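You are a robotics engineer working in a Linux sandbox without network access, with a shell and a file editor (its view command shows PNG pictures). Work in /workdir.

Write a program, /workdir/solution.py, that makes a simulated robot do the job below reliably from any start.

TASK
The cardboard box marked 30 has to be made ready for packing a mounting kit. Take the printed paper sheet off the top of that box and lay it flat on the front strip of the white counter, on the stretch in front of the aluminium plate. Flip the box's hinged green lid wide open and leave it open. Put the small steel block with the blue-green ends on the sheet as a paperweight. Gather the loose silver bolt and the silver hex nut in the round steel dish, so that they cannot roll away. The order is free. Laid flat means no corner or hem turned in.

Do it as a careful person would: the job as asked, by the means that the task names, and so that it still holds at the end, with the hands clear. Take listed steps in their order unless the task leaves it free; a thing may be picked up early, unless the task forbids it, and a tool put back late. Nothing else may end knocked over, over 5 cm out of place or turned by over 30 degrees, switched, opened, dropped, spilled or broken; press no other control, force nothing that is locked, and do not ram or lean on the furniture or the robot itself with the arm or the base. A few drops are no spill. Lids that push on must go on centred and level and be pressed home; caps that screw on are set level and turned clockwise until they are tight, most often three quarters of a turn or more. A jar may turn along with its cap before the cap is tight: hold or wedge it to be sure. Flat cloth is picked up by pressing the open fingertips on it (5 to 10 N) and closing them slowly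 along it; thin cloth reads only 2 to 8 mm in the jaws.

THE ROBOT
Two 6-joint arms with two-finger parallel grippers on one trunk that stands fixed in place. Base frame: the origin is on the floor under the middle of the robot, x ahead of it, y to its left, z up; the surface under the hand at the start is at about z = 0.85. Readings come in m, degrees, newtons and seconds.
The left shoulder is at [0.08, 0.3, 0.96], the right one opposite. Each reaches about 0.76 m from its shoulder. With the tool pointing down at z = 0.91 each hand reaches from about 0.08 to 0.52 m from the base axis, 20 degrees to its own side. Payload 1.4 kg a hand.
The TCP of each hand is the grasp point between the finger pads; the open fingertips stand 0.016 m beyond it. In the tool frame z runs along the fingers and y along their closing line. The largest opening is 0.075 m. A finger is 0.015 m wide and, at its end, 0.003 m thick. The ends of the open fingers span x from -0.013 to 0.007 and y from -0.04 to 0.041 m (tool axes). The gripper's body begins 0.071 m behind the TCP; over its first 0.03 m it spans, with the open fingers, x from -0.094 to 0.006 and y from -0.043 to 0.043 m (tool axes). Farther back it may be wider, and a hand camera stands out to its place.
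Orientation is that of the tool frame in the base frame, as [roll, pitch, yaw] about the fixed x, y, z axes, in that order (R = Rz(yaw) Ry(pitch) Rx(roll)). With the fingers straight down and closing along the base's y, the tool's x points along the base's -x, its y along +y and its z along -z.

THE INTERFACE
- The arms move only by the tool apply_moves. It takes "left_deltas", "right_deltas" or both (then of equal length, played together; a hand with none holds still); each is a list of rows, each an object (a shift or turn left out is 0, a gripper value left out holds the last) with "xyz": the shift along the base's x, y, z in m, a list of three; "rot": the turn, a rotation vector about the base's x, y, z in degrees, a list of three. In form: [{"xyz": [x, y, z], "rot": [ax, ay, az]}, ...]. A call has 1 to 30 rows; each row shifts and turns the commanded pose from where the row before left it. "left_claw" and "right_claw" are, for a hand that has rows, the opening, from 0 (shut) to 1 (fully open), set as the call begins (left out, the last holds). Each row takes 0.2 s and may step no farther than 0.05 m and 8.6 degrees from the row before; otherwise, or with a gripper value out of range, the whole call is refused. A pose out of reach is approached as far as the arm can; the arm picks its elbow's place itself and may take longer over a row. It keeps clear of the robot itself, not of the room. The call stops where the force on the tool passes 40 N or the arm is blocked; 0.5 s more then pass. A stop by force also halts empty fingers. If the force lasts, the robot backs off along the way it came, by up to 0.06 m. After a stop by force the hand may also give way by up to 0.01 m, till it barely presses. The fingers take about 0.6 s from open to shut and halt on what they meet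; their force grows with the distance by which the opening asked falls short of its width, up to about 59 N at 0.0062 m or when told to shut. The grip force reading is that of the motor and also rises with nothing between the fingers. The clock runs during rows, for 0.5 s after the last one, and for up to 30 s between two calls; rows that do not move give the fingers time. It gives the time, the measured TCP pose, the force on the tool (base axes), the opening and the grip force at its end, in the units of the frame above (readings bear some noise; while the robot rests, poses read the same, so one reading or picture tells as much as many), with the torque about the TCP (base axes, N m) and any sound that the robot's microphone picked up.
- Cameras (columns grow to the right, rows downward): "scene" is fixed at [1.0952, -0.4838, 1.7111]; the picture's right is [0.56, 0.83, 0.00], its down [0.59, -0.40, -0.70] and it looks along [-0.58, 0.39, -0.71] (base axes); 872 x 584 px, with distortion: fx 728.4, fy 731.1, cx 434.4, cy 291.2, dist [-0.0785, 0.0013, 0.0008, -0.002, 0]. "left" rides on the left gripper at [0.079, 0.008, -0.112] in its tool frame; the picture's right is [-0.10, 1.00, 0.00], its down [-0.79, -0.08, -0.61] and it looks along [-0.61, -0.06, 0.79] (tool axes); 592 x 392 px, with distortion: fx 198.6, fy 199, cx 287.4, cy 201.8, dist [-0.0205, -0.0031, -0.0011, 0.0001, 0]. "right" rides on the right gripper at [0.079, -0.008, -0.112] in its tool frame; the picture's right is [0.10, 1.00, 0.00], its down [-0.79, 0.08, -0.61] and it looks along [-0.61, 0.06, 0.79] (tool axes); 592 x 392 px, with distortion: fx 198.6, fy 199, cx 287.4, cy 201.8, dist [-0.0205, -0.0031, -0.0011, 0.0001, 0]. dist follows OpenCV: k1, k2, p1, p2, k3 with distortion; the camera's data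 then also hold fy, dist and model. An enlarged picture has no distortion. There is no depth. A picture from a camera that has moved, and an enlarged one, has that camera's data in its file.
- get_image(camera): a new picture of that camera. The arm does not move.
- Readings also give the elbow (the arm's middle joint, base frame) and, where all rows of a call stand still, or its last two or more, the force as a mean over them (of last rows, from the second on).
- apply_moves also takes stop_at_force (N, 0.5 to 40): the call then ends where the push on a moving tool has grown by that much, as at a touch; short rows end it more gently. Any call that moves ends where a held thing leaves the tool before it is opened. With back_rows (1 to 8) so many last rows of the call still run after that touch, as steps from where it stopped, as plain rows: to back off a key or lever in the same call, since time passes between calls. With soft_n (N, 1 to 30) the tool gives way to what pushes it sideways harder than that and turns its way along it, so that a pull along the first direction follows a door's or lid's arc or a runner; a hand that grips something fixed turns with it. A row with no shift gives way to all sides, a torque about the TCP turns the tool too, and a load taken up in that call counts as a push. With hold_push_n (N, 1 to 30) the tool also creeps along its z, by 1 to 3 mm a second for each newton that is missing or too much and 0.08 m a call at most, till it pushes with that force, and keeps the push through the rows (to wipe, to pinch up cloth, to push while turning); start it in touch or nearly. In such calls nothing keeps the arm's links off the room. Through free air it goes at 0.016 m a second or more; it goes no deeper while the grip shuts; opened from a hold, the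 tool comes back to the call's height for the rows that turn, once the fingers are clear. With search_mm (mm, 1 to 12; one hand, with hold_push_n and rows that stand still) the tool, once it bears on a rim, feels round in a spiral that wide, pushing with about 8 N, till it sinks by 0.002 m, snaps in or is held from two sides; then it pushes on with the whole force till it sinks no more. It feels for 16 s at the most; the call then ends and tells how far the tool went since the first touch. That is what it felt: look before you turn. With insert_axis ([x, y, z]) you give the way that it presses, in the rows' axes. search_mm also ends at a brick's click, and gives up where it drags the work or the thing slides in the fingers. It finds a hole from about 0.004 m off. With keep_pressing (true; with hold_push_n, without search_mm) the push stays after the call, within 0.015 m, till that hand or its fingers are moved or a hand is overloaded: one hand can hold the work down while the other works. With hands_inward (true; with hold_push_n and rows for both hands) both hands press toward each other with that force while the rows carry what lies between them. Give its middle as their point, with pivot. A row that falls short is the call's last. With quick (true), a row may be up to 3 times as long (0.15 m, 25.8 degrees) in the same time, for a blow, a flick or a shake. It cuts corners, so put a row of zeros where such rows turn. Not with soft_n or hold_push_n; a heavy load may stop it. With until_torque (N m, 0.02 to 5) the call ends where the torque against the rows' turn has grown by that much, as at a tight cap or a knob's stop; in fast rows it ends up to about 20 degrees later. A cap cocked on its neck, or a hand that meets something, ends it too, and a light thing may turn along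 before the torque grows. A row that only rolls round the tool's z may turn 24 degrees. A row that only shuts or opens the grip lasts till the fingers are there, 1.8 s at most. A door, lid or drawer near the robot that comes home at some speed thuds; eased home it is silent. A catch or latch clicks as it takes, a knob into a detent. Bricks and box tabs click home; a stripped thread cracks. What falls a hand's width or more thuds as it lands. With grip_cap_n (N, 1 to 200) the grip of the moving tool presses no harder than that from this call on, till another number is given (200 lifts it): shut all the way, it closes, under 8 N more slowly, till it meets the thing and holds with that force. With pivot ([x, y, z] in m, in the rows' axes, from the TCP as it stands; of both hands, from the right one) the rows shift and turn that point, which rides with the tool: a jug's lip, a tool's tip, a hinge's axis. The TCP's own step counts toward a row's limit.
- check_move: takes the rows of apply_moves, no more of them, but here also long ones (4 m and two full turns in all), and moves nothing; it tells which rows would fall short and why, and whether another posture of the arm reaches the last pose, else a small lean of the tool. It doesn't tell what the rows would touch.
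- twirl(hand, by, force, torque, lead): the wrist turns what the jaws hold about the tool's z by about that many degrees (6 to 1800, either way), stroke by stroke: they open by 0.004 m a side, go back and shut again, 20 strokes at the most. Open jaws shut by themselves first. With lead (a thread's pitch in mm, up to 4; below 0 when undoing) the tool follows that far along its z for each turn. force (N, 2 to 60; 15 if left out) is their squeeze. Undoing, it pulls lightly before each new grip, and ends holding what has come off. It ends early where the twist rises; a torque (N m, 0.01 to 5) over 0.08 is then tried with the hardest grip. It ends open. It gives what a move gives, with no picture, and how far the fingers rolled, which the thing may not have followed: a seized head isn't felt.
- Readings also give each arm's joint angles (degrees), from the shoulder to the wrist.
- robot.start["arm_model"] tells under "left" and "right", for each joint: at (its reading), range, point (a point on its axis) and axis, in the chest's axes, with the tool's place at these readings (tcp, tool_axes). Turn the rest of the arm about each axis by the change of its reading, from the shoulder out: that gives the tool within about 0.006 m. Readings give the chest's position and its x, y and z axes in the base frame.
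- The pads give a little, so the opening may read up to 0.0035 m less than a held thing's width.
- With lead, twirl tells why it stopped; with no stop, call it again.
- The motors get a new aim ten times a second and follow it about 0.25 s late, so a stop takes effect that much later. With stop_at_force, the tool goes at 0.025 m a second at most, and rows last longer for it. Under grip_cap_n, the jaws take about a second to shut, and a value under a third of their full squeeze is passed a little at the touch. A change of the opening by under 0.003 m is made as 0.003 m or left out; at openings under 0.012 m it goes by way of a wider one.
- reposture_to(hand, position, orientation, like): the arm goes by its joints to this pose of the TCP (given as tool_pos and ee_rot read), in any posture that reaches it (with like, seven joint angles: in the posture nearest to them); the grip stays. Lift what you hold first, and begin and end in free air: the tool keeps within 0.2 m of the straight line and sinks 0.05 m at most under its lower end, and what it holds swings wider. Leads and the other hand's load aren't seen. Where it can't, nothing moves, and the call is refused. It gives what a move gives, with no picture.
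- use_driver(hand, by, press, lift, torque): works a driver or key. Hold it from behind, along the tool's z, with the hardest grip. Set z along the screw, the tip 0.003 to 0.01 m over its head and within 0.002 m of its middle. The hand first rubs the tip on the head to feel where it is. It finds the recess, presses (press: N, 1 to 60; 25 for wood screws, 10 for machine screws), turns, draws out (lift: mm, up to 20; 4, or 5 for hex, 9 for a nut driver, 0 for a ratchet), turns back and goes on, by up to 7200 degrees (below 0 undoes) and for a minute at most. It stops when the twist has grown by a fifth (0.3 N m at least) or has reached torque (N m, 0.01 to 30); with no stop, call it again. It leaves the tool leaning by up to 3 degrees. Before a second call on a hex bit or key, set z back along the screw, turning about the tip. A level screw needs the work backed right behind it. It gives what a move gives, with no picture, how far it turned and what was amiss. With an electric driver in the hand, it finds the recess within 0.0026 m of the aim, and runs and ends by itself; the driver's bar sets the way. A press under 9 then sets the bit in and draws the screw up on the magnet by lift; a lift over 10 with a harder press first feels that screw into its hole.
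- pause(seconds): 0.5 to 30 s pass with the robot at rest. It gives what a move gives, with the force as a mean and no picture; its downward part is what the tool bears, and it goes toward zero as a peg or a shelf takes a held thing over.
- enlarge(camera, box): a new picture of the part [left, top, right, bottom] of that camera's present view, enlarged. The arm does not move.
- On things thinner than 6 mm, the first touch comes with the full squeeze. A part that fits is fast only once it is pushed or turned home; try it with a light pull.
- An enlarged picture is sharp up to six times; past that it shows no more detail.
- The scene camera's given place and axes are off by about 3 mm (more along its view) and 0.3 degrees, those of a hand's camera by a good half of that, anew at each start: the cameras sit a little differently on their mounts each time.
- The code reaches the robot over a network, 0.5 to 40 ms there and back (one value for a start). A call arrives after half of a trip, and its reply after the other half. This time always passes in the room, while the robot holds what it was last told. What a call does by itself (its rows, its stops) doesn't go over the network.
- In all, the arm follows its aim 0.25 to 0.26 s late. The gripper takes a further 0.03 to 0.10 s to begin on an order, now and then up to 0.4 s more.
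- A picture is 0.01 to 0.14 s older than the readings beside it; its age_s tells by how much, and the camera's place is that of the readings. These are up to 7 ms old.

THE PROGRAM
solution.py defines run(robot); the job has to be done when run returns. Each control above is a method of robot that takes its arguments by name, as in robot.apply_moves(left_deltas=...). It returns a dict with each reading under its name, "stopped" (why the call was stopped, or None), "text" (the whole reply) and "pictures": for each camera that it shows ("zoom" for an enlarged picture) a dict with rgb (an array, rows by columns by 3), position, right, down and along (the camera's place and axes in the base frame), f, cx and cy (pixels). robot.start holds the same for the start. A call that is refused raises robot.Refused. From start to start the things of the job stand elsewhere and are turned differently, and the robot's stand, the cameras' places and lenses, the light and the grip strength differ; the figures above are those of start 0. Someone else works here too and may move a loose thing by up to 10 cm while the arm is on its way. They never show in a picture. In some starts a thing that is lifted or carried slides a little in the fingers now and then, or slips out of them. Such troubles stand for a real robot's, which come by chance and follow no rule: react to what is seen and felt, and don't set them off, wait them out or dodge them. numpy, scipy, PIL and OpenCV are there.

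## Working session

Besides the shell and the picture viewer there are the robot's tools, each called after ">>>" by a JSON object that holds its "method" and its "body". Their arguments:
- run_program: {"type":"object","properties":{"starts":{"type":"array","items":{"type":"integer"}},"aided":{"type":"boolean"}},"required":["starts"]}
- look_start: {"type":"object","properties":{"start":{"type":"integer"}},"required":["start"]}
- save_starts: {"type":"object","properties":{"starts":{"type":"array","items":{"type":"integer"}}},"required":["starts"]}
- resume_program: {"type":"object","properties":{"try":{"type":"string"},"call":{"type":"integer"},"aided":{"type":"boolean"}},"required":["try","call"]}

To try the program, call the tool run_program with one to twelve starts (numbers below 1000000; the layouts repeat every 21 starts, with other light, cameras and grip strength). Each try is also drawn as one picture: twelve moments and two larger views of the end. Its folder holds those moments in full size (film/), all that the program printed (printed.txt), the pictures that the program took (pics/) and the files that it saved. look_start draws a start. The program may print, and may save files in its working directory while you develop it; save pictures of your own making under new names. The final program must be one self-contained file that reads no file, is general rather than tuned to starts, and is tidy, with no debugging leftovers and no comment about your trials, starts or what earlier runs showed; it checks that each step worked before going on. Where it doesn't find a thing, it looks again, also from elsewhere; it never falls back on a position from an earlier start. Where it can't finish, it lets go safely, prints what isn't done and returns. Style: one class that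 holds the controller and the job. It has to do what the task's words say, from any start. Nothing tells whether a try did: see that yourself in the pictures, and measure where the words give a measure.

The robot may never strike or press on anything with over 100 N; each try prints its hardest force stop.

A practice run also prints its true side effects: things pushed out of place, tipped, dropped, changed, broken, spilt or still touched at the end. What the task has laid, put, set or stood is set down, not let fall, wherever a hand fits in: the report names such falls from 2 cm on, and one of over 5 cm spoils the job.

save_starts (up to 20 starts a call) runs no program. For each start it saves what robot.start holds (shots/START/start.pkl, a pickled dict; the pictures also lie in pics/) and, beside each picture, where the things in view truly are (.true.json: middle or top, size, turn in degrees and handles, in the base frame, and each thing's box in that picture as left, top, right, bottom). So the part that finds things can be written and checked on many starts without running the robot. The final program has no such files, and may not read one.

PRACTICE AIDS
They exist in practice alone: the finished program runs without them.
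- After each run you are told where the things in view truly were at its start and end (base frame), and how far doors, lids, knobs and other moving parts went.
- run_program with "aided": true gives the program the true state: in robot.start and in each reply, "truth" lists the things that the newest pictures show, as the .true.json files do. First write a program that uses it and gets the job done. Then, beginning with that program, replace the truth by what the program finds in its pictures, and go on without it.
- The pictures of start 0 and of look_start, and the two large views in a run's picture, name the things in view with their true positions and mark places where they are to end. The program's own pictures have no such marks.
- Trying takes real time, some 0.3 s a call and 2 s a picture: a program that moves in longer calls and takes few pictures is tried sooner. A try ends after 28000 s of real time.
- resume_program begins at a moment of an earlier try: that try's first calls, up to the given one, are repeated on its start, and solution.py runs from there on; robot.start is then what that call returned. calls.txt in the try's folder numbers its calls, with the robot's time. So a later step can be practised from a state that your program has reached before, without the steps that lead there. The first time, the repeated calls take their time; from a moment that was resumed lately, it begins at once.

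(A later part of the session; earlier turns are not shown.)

```bash
cd /workdir && cat devjob.py && ls runs && cat runs/016_start0/log.txt
```

```text
import sys,pickle,time,os,traceback,json; sys.path.insert(0,'/workdir')
import job
from job import *
NAMES={'nut':'nut','bolt':'bolt','block':'small sample block','dish':'steel parts dish','sheet':'printed paper sheet','box':'white cardboard box','lid':'white cardboard box lid'}
def mm(v): return '['+' '.join(f'{x*1000:.0f}' for x in np.ravel(v))+']'
class Proxy:
    def __init__(s,r):
        s.r=r; s.Refused=r.Refused; s.T={}; s.n=0; s.pics=[]; s.start=r.start; s.resumed='arm_model' not in r.start; s.fresh=None
        if s.resumed:
            n=os.getcwd().split('start')[-1]; s.start=pickle.load(open(f'/workdir/tmp/start{n}.pkl','rb'))
            s.fresh=r.pause(seconds=0.5)
        else:
            n=os.getcwd().split('start')[-1]; pickle.dump({k:v for k,v in r.start.items() if k!='truth'},open(f'/workdir/tmp/start{n}.pkl','wb'))
        s.note(r.start)
    def note(s,rep):
        for t in rep.get('truth',[]): s.T[t['name']]=t
    def __getattr__(s,name):
        def f(**k):
            rep=getattr(s.r,name)(**k); s.n+=1; s.note(rep); s.last=rep; return rep
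        return f
class Dev(Job):
    only=None
    def __init__(s,robot):
        s.f=open('log.txt','w'); s.views=[]; s.t0=time.time()
        super().__init__(Proxy(robot))
        if s.robot.fresh:
            s.now.update(s.robot.fresh); s.aim={h:s.pose(h) for h in HANDS}
    def log(s,*a,show=False):
        print(f'#{s.robot.n}',*a,file=s.f,flush=True)
        if show: print(f'#{s.robot.n}',*a)
    def true(s,kind): return s.robot.T.get(NAMES[kind])
    def follow(s,hand,poses,step=0.02,opening=None):
        who=[f.name for f in traceback.extract_stack()[-4:-1] if f.name not in('nudge','wrap')][-1]
        try: super().follow(hand,poses,step,opening)
        finally:
            p=s.pose(hand); s.log(' ',who,hand[0],'aim',mm(s.aim[hand][:3,3]),'at',' '.join(f'{x*1000:.1f}' for x in p[:3,3]),'op %.1f'%(1000*s.now[hand+'_opening']),'F',np.round(s.now[hand+'_contact_force']).astype(int))
    def look(s,camera,point,radius):
        v=super().look(camera,point,radius); pic=s.robot.last['pictures']['zoom']
        s.views.append(dict(n=s.robot.n,camera=camera,who=[f.name for f in traceback.extract_stack()[-5:-1]],jpg=cv2.imencode('.png',pic['rgb'])[1],projection=v.projection,hidden=np.packbits(np.isnan(v.grey)),point=point,radius=radius,
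            truth={k:s.true(k) for k in NAMES},things=dict(s.things),pose=s.pose(camera) if camera in HANDS else None))
        return v
    def glimpse(s,camera,kind,centre,radius):
        out=super().glimpse(camera,kind,centre,radius); t=s.true(kind); s.views[-1].update(kind=kind,centre=centre,search=radius)
        s.log('glimpse',camera,kind,radius,'; '.join(f'{sc:.2f} {mm(p[:3,3])} {heading(p):.0f}' for sc,p in out[:3]),'| true',t and (mm(t['centre']),t.get('yaw')))
        return out
    def align(s,hand,prints=()):
        try: super().align(hand,prints)
        finally: s.log('align',hand,mm(s.error[hand][:3,3]),np.round(Rotation.from_matrix(s.error[hand][:3,:3]).as_rotvec(degrees=True),1))
    def overhang(s,hand):
        o=super().overhang(hand); t=s.true('sheet'); s.log('overhang',mm(o),'yaw %.1f'%heading(s.things['sheet']),t and (mm(t['centre']),t.get('lies_open')),s.true('box') and mm(s.true('box')['centre'])); return o
    def plan_grasp(s,kind,goals):
        h,g=super().plan_grasp(kind,goals); s.log('grasp',kind,h,mm(g[:3,3]),'tilt %.0f lean %.0f yaw %.0f'%(np.degrees(np.arccos(-g[2,2])),np.degrees(np.arcsin(g[2,1])),heading(g)),show=True); return h,g
    def achieve(s,done,act):
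        name=getattr(act,'__name__',None) or act.args[0]
        if s.only and name not in s.only: return True
        ok=super().achieve(done,act); s.log('STEP',name,ok,'t=%.0f real=%.0f'%(s.now['clock'],time.time()-s.t0),show=True); return ok
    def withdraw(s):
        e=sys.exc_info()[1]; super().withdraw()
    def finish(s):
        pickle.dump(s.views,open('views.pkl','wb'))
def main(robot,cls=Dev,only=None):
    d=cls(robot); d.only=only
    def pr(*a): d.log(*a,show=True)
    job.print=pr
    try: d.run()
    finally: d.finish()
002_start0
003_start0
004_start0
005_start0
006_start0
007_start0
008_start0
009_start0
010_start0
011_start0
012_start0
013_start0
014_start10
014_start18
014_start8
015_start14
015_start29
015_start3
015_start5
015_start9
016_start0
#1   withdraw l aim [397 300 960] at 395.8 300.0 953.8 op 75.0 F [-4  0 -3]
#2   travel l aim [270 360 1030] at 270.1 359.3 1030.9 op 75.0 F [ 2 -1  3]
#3   withdraw r aim [398 -302 959] at 396.7 -302.2 953.7 op 75.0 F [ 2 -1 -1]
#4   travel r aim [270 -360 1030] at 270.7 -360.4 1030.8 op 75.0 F [2 0 2]
#5 glimpse scene box 0.2 0.88 [640 49 917] 1; 0.24 [678 11 917] -179 | true None
#6 glimpse scene box 0.015 0.84 [641 49 917] 1; 0.08 [647 39 917] -96 | true None
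#7 glimpse scene dish 0.2 0.62 [346 -147 892] 0 | true ('[351 -146 871]', -12.0)
#8 glimpse scene dish 0.015 0.62 [346 -147 892] 0 | true ('[351 -146 871]', -12.0)
#9 glimpse scene bolt 0.2 0.63 [586 42 857] -90; 0.57 [606 212 857] -5; 0.51 [336 -82 857] 10 | true ('[521 -231 859]', 53.0)
#10 glimpse scene bolt 0.015 0.58 [588 41 857] -90 | true ('[521 -231 859]', 53.0)
#10 Starting a step afresh: no hand can take the bolt to its place.
#11 glimpse scene dish 0.03 0.62 [346 -147 892] 0 | true ('[351 -146 871]', -12.0)
#12 glimpse scene bolt 0.03 0.59 [588 41 857] -90 | true ('[521 -231 859]', 53.0)
#12 Starting a step afresh: no hand can take the bolt to its place.
#13 glimpse scene dish 0.03 0.62 [346 -147 892] 0 | true ('[351 -146 871]', -12.0)
#14 glimpse scene bolt 0.03 0.59 [588 41 857] -90 | true ('[521 -231 859]', 53.0)
#14 Starting a step afresh: no hand can take the bolt to its place.
#15 glimpse scene dish 0.03 0.62 [346 -147 892] 0 | true ('[351 -146 871]', -12.0)
#16 glimpse scene bolt 0.03 0.59 [588 41 857] -90 | true ('[521 -231 859]', 53.0)
#16 Starting a step afresh: no hand can take the bolt to its place.
#17 glimpse scene dish 0.03 0.62 [346 -147 892] 0 | true ('[351 -146 871]', -12.0)
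#18 glimpse scene bolt 0.03 0.59 [588 41 857] -90 | true ('[521 -231 859]', 53.0)
#18 Starting a step afresh: no hand can take the bolt to its place.
#19 glimpse scene dish 0.03 0.62 [346 -147 892] 0 | true ('[351 -146 871]', -12.0)
#20 glimpse scene bolt 0.03 0.59 [588 41 857] -90 | true ('[521 -231 859]', 53.0)
#20 STEP bolt False t=12 real=64
#21 glimpse scene dish 0.03 0.62 [346 -147 892] 0 | true ('[351 -146 871]', -12.0)
#22 glimpse scene nut 0.2 0.83 [505 24 854] 0; 0.47 [589 213 854] 0; 0.39 [652 -130 854] 0 | true ('[509 24 854]', 159.0)
#23 glimpse scene nut 0.015 0.95 [505 24 854] 0 | true ('[509 24 854]', 159.0)
#23 grasp nut left [501 27 867] tilt 25 lean 0 yaw 150
#24   travel l aim [501 27 937] at 498.5 29.3 938.9 op 45.0 F [-9  5 -3]
#25   pick l aim [501 27 897] at 502.1 26.4 902.8 op 45.0 F [0 0 1]
#26 glimpse left nut 0.04 0.79 [528 64 854] 0 | true ('[527 75 854]', 162.0)
#27   pick l aim [523 67 879] at 523.9 65.6 887.4 op 45.0 F [ 1 -2  2]
#28   touch l aim [523 67 875] at 523.4 65.7 883.3 op 45.0 F [-1  0  2]
#29   touch l aim [523 67 871] at 522.7 66.3 878.5 op 45.0 F [-1  0  2]
#30   touch l aim [523 67 867] at 523.7 66.4 875.6 op 45.0 F [-6  1  2]
#31   touch l aim [523 67 863] at 525.6 65.3 875.6 op 45.0 F [ 1 -1  4]
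#32 glimpse left nut 0.035 0.63 [523 94 854] 0 | true ('[534 89 854]', 155.0)
#33   pick l aim [523 67 889] at 521.3 67.1 885.9 op 45.0 F [-9  4 -3]
#34   pick l aim [516 99 879] at 515.2 98.0 878.2 op 45.0 F [ 3 -1  0]
#35   touch l aim [516 99 875] at 515.1 97.9 874.5 op 45.0 F [ 5 -3  2]
#36   touch l aim [516 99 871] at 515.2 98.0 871.3 op 45.0 F [-3  1  0]
#37   touch l aim [516 99 867] at 515.8 97.9 869.1 op 45.0 F [ 0 -1  2]
#38   touch l aim [516 99 863] at 516.7 97.4 867.6 op 45.0 F [0 0 2]
#39 glimpse left nut 0.035 0.81 [524 97 854] 0 | true ('[534 89 854]', 155.0)
#40   grip l aim [516 99 862] at 516.7 97.9 864.6 op 27.0 F [ 1 -2  0]
#41   pick l aim [516 99 857] at 516.7 98.0 861.0 op 27.0 F [ 2 -2  3]
#42   grip l aim [516 99 857] at 516.5 97.7 861.0 op 0.0 F [-2  1  0]
#43   pick l aim [516 99 892] at 513.5 99.5 881.5 op 0.0 F [-6  2 -2]
#43 Starting a step afresh: the nut is not between the fingers.
#44   grip l aim [516 99 892] at 513.7 98.9 881.7 op 15.0 F [-1  0  1]
#45   withdraw l aim [497 109 962] at 496.6 108.5 952.9 op 15.0 F [ 1 -1 -4]
#46   travel l aim [270 360 1030] at 272.6 361.4 1031.6 op 15.0 F [ 2 -1  2]
#47 glimpse scene dish 0.03 0.62 [346 -147 892] 0 | true ('[351 -146 871]', -12.0)
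#48 glimpse scene nut 0.03 0.79 [531 91 854] 0 | true ('[536 90 854]', 150.0)
#48 grasp nut left [526 91 867] tilt 25 lean 0 yaw 180
#49   travel l aim [526 91 937] at 523.6 91.6 940.1 op 45.0 F [-2  1 -1]
#50   pick l aim [526 91 897] at 526.5 89.9 902.6 op 45.0 F [1 0 2]
#51 glimpse left nut 0.04 0.97 [538 89 854] 0 | true ('[536 90 854]', 150.0)
#52   pick l aim [533 90 879] at 533.0 88.4 887.4 op 45.0 F [0 0 2]
#53   touch l aim [533 90 875] at 533.3 88.5 882.1 op 45.0 F [ 3 -1  1]
#54   touch l aim [533 90 871] at 533.9 88.4 878.8 op 45.0 F [ 4 -2  1]
#55   touch l aim [533 90 867] at 533.4 88.3 874.4 op 45.0 F [ 2 -1  2]
#56   touch l aim [533 90 863] at 532.9 88.5 870.5 op 45.0 F [ 0 -1  2]
#57   touch l aim [533 90 859] at 533.6 88.3 868.2 op 45.0 F [ 0 -1  2]
#58   touch l aim [533 90 855] at 533.6 88.2 867.9 op 45.0 F [ 2 -2  5]
#59 glimpse left nut 0.035 0.76 [536 92 854] 0 | true ('[536 90 854]', 150.0)
#60   grip l aim [533 90 853] at 534.2 89.6 866.4 op 27.3 F [ 4 -2  6]
#61   pick l aim [533 90 848] at 534.3 89.8 866.2 op 27.0 F [ 5 -2  8]
#62   grip l aim [533 90 848] at 534.5 89.7 866.2 op 17.4 F [ 0 -1  5]
#63   pick l aim [533 90 883] at 531.4 91.2 882.0 op 17.4 F [-5  2 -1]
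#64   travel l aim [342 -144 925] at 341.3 -144.1 925.1 op 17.4 F [-2  4 -1]
#65 glimpse left dish 0.13 0.58 [357 -153 892] 0 | true ('[351 -146 871]', -12.0)
#66   travel l aim [352 -150 925] at 350.4 -151.3 928.8 op 17.4 F [-4  6 -2]
#67   set_down l aim [352 -150 884] at 349.6 -150.8 885.3 op 17.4 F [ 5 -9  3]
#68   touch l aim [352 -150 880] at 349.8 -150.6 884.8 op 17.4 F [ 3 -7  4]
#69   touch l aim [352 -150 876] at 349.7 -150.6 884.7 op 17.4 F [ 2 -6  6]
#70   touch l aim [352 -150 872] at 349.6 -150.7 884.3 op 17.4 F [ 4 -7  9]
#71   grip l aim [352 -150 872] at 348.9 -150.8 885.0 op 29.4 F [-1  3 -1]
#72   set_down l aim [352 -150 917] at 351.4 -150.6 920.9 op 29.4 F [-8 13 -3]
#73   withdraw l aim [335 -139 987] at 335.5 -138.2 992.6 op 29.4 F [-2  6 -2]
#74   travel l aim [270 360 1030] at 270.1 360.3 1031.7 op 29.4 F [3 0 3]
#75 glimpse scene dish 0.03 0.62 [346 -147 892] 0 | true ('[351 -146 871]', -12.0)
#76 glimpse scene nut 0.03 0.83 [335 -146 854] 0 | true ('[350 -150 868]', 117.0)
#76 STEP nut True t=87 real=205
```

```bash
cd /workdir && sed -n 296,548p job.py
```

```text
class Job:
    """The controller and the job. A step that goes wrong raises RuntimeError and is begun afresh."""

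    def __init__(self, robot):
        self.robot = robot
        self.now = dict(robot.start)
        self.error = {hand: np.eye(4) for hand in HANDS}
        self.aim = {hand: self.pose(hand) for hand in HANDS}
        self.opening = dict.fromkeys(HANDS, FULL)
        self.mount = {hand: lens(robot.start["pictures"][hand]) @ self.pose(hand) for hand in HANDS}
        self.busy = set(HANDS)
        self.held = {}
        self.things = {}
        self.bench = None

    # --- arms

    def reading(self, hand):
        axes = Rotation.from_euler("xyz", self.now[hand + "_ee_rot"], degrees=True).as_matrix()
        return frame(np.array(self.now[hand + "_tool_pos"]), axes)

    def pose(self, hand):
        """Where the tool is: its reading, corrected by what has been seen and felt."""
        return moved(self.reading(hand), self.error[hand][:3, 3], self.error[hand][:3, :3])

    def correct(self, hand, shift, spin=np.eye(3)):
        self.error[hand] = moved(self.error[hand], shift, spin)
        self.aim[hand] = moved(self.aim[hand], shift, spin)

    def forward(self, hand, joints):
        """Tool poses and Jacobians for rows of joint angles."""
        model, chest = self.robot.start["arm_model"][hand], np.array(self.now["chest position"])
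        spin, shift, points, axes = np.tile(np.eye(3), (len(joints), 1, 1)), 0, [], []
        for angles, motor in zip(joints.T, MOTORS):
            point, axis = model["point"][motor] + chest, np.array(model["axis"][motor])
            points.append(spin @ point + shift)
            axes.append(spin @ axis)
            spin = spin @ turn(axis, angles - model["at"][motor])
            shift = points[-1] - spin @ point
        place, points, axes = spin @ (model["tcp"] + chest) + shift, np.stack(points, 1), np.stack(axes, 1)
        jacobian = np.concatenate([np.cross(axes, place[:, None] - points), 0.2 * axes], 2).transpose(0, 2, 1)
        return frame(place, spin @ Rotation.from_matrix(np.transpose(model["tool_axes"])).as_matrix()), jacobian

    def inverse(self, hand, poses):
        """Joint angles for rows of tool poses, and which of them are within easy reach."""
        limits = np.array(self.robot.start["arm_model"][hand]["range"])[MOTORS].T
        low, high = limits + [[5, 5, 30, 5, 10, 5], [-5, -5, -15, -5, -10, -5]]
        joints = np.tile([0.0, 30.0, 90.0, 20.0, 90.0, 0.0], (len(poses), 1))
        for _ in range(20):
            reached, jacobian = self.forward(hand, joints)
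            twist = Rotation.from_matrix(poses[:, :3, :3] @ reached[:, :3, :3].transpose(0, 2, 1)).as_rotvec()
            error = np.hstack([(poses - reached)[:, :3, 3], 0.2 * twist])
            flipped = jacobian.transpose(0, 2, 1)
            step = np.degrees(flipped @ np.linalg.solve(jacobian @ flipped + 1e-4 * np.eye(6), error[..., None]))[..., 0]
            joints = np.clip(joints + step / np.maximum(1, np.abs(step).max(1, keepdims=True) / 25), low, high)
        return joints, np.linalg.norm(error, axis=1) < 1e-3

    def follow(self, hand, poses, step=0.02, opening=None):
        """Lead the commanded pose through poses, at most step to a row."""
        rows, last = [], self.aim[hand]
        for pose in poses:
            shift = (pose - last)[:3, 3]
            twist = Rotation.from_matrix(pose[:3, :3] @ last[:3, :3].T).as_rotvec(degrees=True)
            count = int(np.ceil(max(np.linalg.norm(shift) / step, np.linalg.norm(twist) / min(8, 400 * step), 1e-6)))
            rows += [{"xyz": (shift / count).tolist(), "rot": (twist @ self.error[hand][:3, :3] / count).tolist()}] * count
            last = pose
        self.opening[hand] = self.opening[hand] if opening is None else opening
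        self.busy.add(hand)
        for first in range(0, len(rows), 30):
            reply = self.robot.apply_moves(**{hand + "_deltas": rows[first:first + 30],
                                              hand + "_claw": self.opening[hand] / FULL})
            self.now.update(reply)
            if reply["stopped"]:
                self.aim[hand] = self.pose(hand)
                raise RuntimeError(f"the {hand} hand was stopped ({reply['stopped']})")
        self.aim[hand] = last

    def nudge(self, hand, shift, step=0.01):
        self.follow(hand, [moved(self.aim[hand], shift)], step)

    def grip(self, hand, opening):
        """Set the fingers and return the width at which they come to rest."""
        self.follow(hand, [self.aim[hand]] * 4, opening=opening)
        return self.now[hand + "_opening"]

    def settle(self, hand, pose, within=0.002, step=0.015):
        """Go to a pose through free air and make up for the sag and friction of the joints."""
        self.follow(hand, [pose], step)
        for _ in range(5):
            error = (pose - self.pose(hand))[:3, 3]
            if np.linalg.norm(error) < within or np.linalg.norm((self.aim[hand] - pose)[:3, 3] + error) > 0.025:
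                break
            self.nudge(hand, 1.2 * error)

    def touch(self, hand, depth):
        """Lower the hand until it sinks no more, by depth at the most."""
        heights = [self.pose(hand)[2, 3]]
        while len(heights) < 4 or heights[-3] - heights[-1] > 0.004:
            if heights[0] - heights[-1] > depth:
                raise RuntimeError(f"the {hand} hand felt nothing under it")
            self.nudge(hand, -0.004 * UP)
            heights.append(self.pose(hand)[2, 3])

    # --- keeping clear of things

    def relief(self, points, skip):
        """The height of what stands on the counter at these points, with sloping skirts for safety."""
        shapes = []
        for kind, pose in self.things.items():
            x, y, _ = np.moveaxis(np.abs(inside(pose, points)), -1, 0)
            if kind == "dish":
                shapes.append((np.abs(np.hypot(x, y) - 0.067) - 0.008, RIM - COUNTER))
            elif kind in BULK and kind not in skip:
                shapes.append((np.maximum(x - BULK[kind][0], y - BULK[kind][1]), BULK[kind][2]))
        if self.bench is not None and "box" not in skip:
            # The plate and the laptops begin abreast of the box's front; the tool rack stands to its right.
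            x, y, _ = np.moveaxis(inside(self.bench, points), -1, 0)
            shapes += [(-0.06 - x, 0.015), (np.maximum(-0.02 - x, y + 0.125), 0.25)]
        return np.max([0 * points[..., 0]] + [height * np.clip(1 - away / 0.012, 0, 1) for away, height in shapes], 0)

    def room(self, poses, opening, skip=(), load=0.0):
        """How far the hand clears everything but the counter under its fingers and its load, of that radius."""
        body = np.vstack([PALM, HAND_CAMERA, WRIST, *fingers(opening)])
        points = body @ np.swapaxes(poses[..., :3, :3], -1, -2) + poses[..., None, :3, 3]
        points = np.concatenate([points, (poses @ [*TIP, 1])[..., None, :3] + load * CIRCLE], -2)
        ground = self.relief(points, skip)
        bare = (ground == 0) & (np.arange(ground.shape[-1]) >= len(PALM) + len(HAND_CAMERA) + len(WRIST))
        return np.where(bare, 1, points[..., 2] - COUNTER - ground).min(-1)

    def rate(self, hand, ways, opening, skip=(), load=0.0):
        """A cost for each of some options; ways holds a row of poses for every stage that they pass."""
        ways = np.array(ways)
        reachable = self.inverse(hand, ways.reshape(-1, 4, 4))[1].reshape(ways.shape[:2]).all(0)
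        costs = np.full(len(reachable), np.inf)
        room = self.room(ways[:, reachable], opening, skip, load).min(0)
        costs[reachable] = np.where(room < -0.02, np.inf, 2000 * np.maximum(0, 0.018 - room))
        return costs

    def travel(self, hand, goal, opening=None, margin=0.03):
        """Go to a pose by the joints, rising over whatever is in the way."""
        start, end = self.inverse(hand, np.array([self.aim[hand], goal]))[0]
        shares = np.linspace(0, 1, int(np.abs(end - start).max() / 3) + 2)[:, None]
        path = self.forward(hand, start + shares * (end - start))[0]
        held = [self.held[hand]] if hand in self.held else []
        load = BULK[held[0]][0] if held else 0
        lifts = np.clip(margin - self.room(path, self.opening[hand], held, load), 0, 0.1)
        self.follow(hand, [*moved(path, np.outer(ndimage.maximum_filter1d(lifts, 3), UP)), goal], 0.04, opening)

    def withdraw(self):
        """Set down whatever is held, and take the hands out of the way and out of the picture."""
        for hand in sorted(self.busy):
            if hand in self.held:
                kind = self.held.pop(hand)
                if kind in PARTS and self.now[hand + "_opening"] > 0.003:
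                    self.touch(hand, 0.12)
                self.grip(hand, min(FULL, self.now[hand + "_opening"] + 0.015))
            free = moved(self.aim[hand], 0.025 * UP)
            self.follow(hand, [free, free @ frame([0, 0, -0.05])])
            self.travel(hand, frame([0.27, 0.36 * SIDE[hand], 1.03], attitude(16 * SIDE[hand], 25)))
            self.correct(hand, -self.error[hand][:3, 3], self.error[hand][:3, :3].T)
            self.busy.remove(hand)

    # --- looking

    def look(self, camera, point, radius):
        """A view of what lies within radius of a point."""
        wide = self.robot.start["pictures"][camera]
        size = np.array(wide["rgb"].shape[1::-1])
        projection = self.mount[camera] @ np.linalg.inv(self.pose(camera)) if camera in HANDS else lens(wide)
        share = np.clip(2 * radius * wide["f"] / max(projection[2] @ [*point, 1], 0.01) / size[1], 1 / 6, 1)
        corner = np.clip(project(projection, point) - share * size / 2, 0, (1 - share) * size)
        box = [int(value) for value in (*corner, *(corner + share * size))]
        picture = self.robot.enlarge(camera=camera, box=box)["pictures"]["zoom"]
        projection, hidden = lens(picture), np.zeros(picture["rgb"].shape[:2], np.uint8)
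        if camera in HANDS:
            projection = projection @ self.reading(camera)
            for piece in (*fingers(self.now[camera + "_opening"]), PALM):
                padded = (piece[:, None] + 0.003 * lattice(*[(-1, 1)] * 3)).reshape(-1, 3)
                cv2.fillConvexPoly(hidden, cv2.convexHull(np.int32(project(projection, padded))), 1)
            projection = projection @ np.linalg.inv(self.pose(camera))
        return develop(picture["rgb"], projection, hidden > 0)

    def glimpse(self, camera, kind, centre, radius):
        """Scores and poses, best first, of what looks like a thing within radius of a centre."""
        centre = np.array([*centre[:2], {"dish": RIM, "sheet": COUNTER, "box": BOX_TOP}.get(kind, COUNTER + 0.007)])
        view = self.look(camera, centre, radius + (0.025 if kind in PARTS else 0.08))
        if kind == "dish":
            return [spot_rim(view, centre, radius, np.arange(0.84, 1.17, 0.02) if camera in HANDS else [1])]
        if kind == "box":
            return sorted((spot_print(view, art, centre, radius) for art in (SHEET_PRINT, LID_PRINT)), key=lambda each: -each[0])
        if kind == "sheet":
            levels = (centre + 0.001 * UP, [*centre[:2], BOX_TOP + 0.001])
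            return sorted((spot_print(view, SHEET_PRINT, level, radius) for level in levels), key=lambda each: -each[0])
        return spot_part(view, kind, centre, radius, [0.86, 0.93, 1, 1.08, 1.16] if camera in HANDS else [1])

    def sight(self, camera, kind, centre, radius):
        """Look closely for a thing; note where it is and tell whether it was seen."""
        for score, pose in self.glimpse(camera, kind, centre, radius)[:1]:
            if score > 0.45:
                self.things[kind] = pose
                return True
        return False

    def lookouts(self):
        """Cameras and places to search with; a hand is taken to its lookout before it is named."""
        middle = frame([0.65, 0, COUNTER]) if self.bench is None else self.bench
        for y in (0, -0.28, 0.28, -0.56, 0.56):
            yield "scene", outside(middle, [-0.17, y, 0]), 0.2
        for y in (-0.1, -0.3, -0.5, 0.1, 0.3, 0.5):
            centre = outside(middle, [-0.15, y, 0])
            hand = "left" if centre[1] > 0 else "right"
            if self.busy - {hand}:
                self.withdraw()
            bearing = self.bearing(hand, centre)
            self.travel(hand, frame(np.array([*centre[:2], 0.97]), attitude(bearing, 25)))
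            yield hand, centre, 0.13

    def find(self, kind):
        """Look for a thing where it was last seen, then all along the counter, then from above it."""
        if kind in self.things and self.sight("scene", kind, self.things[kind][:3, 3], 0.03):
            return self.things[kind]
        self.things.pop(kind, None)
        for camera, centre, radius in self.lookouts():
            for score, pose in self.glimpse(camera, kind, centre, radius)[:3]:
                taken = any(apart(pose, self.things[other]) < 0.02 for other in PARTS if other in self.things)
                if score > 0.25 and not (taken and kind in PARTS) and self.sight(camera, kind, pose[:3, 3], 0.015):
                    self.withdraw()
                    return self.things[kind]
        raise RuntimeError(f"the {kind} is nowhere to be seen")

    def align(self, hand, prints=()):
        """Correct a hand's pose by its view of the box's front and of further prints with known poses."""
        box, pose = self.things["box"], self.pose(hand)
        view = self.look(hand, outside(box, [-0.05, 0.015 * SIDE[hand], -0.02]), 0.11)

        def change(parameters):
            return parameters[:3], Rotation.from_rotvec(parameters[3:], degrees=True).as_matrix()

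        def faces(parameters):
            warp = pose @ np.linalg.inv(moved(pose, *change(parameters)))
            return [(art, warp @ face) for art, face in ((FRONT_PRINT, box @ BOX_FRONT), *prints)]

        score, parameters = fit(view, faces, [0.01, 0.01, 0.008, 2.5, 2.5, 2.5], 24)
        if score < 0.45:
            raise RuntimeError("the box is not where it was")
        self.correct(hand, *change(parameters))

    # --- picking and placing

    def bearing(self, hand, places):
        """The direction in which places lie from a shoulder."""
        offset = places - np.add(self.robot.start["arm_model"][hand]["point"][0], self.now["chest position"])
```

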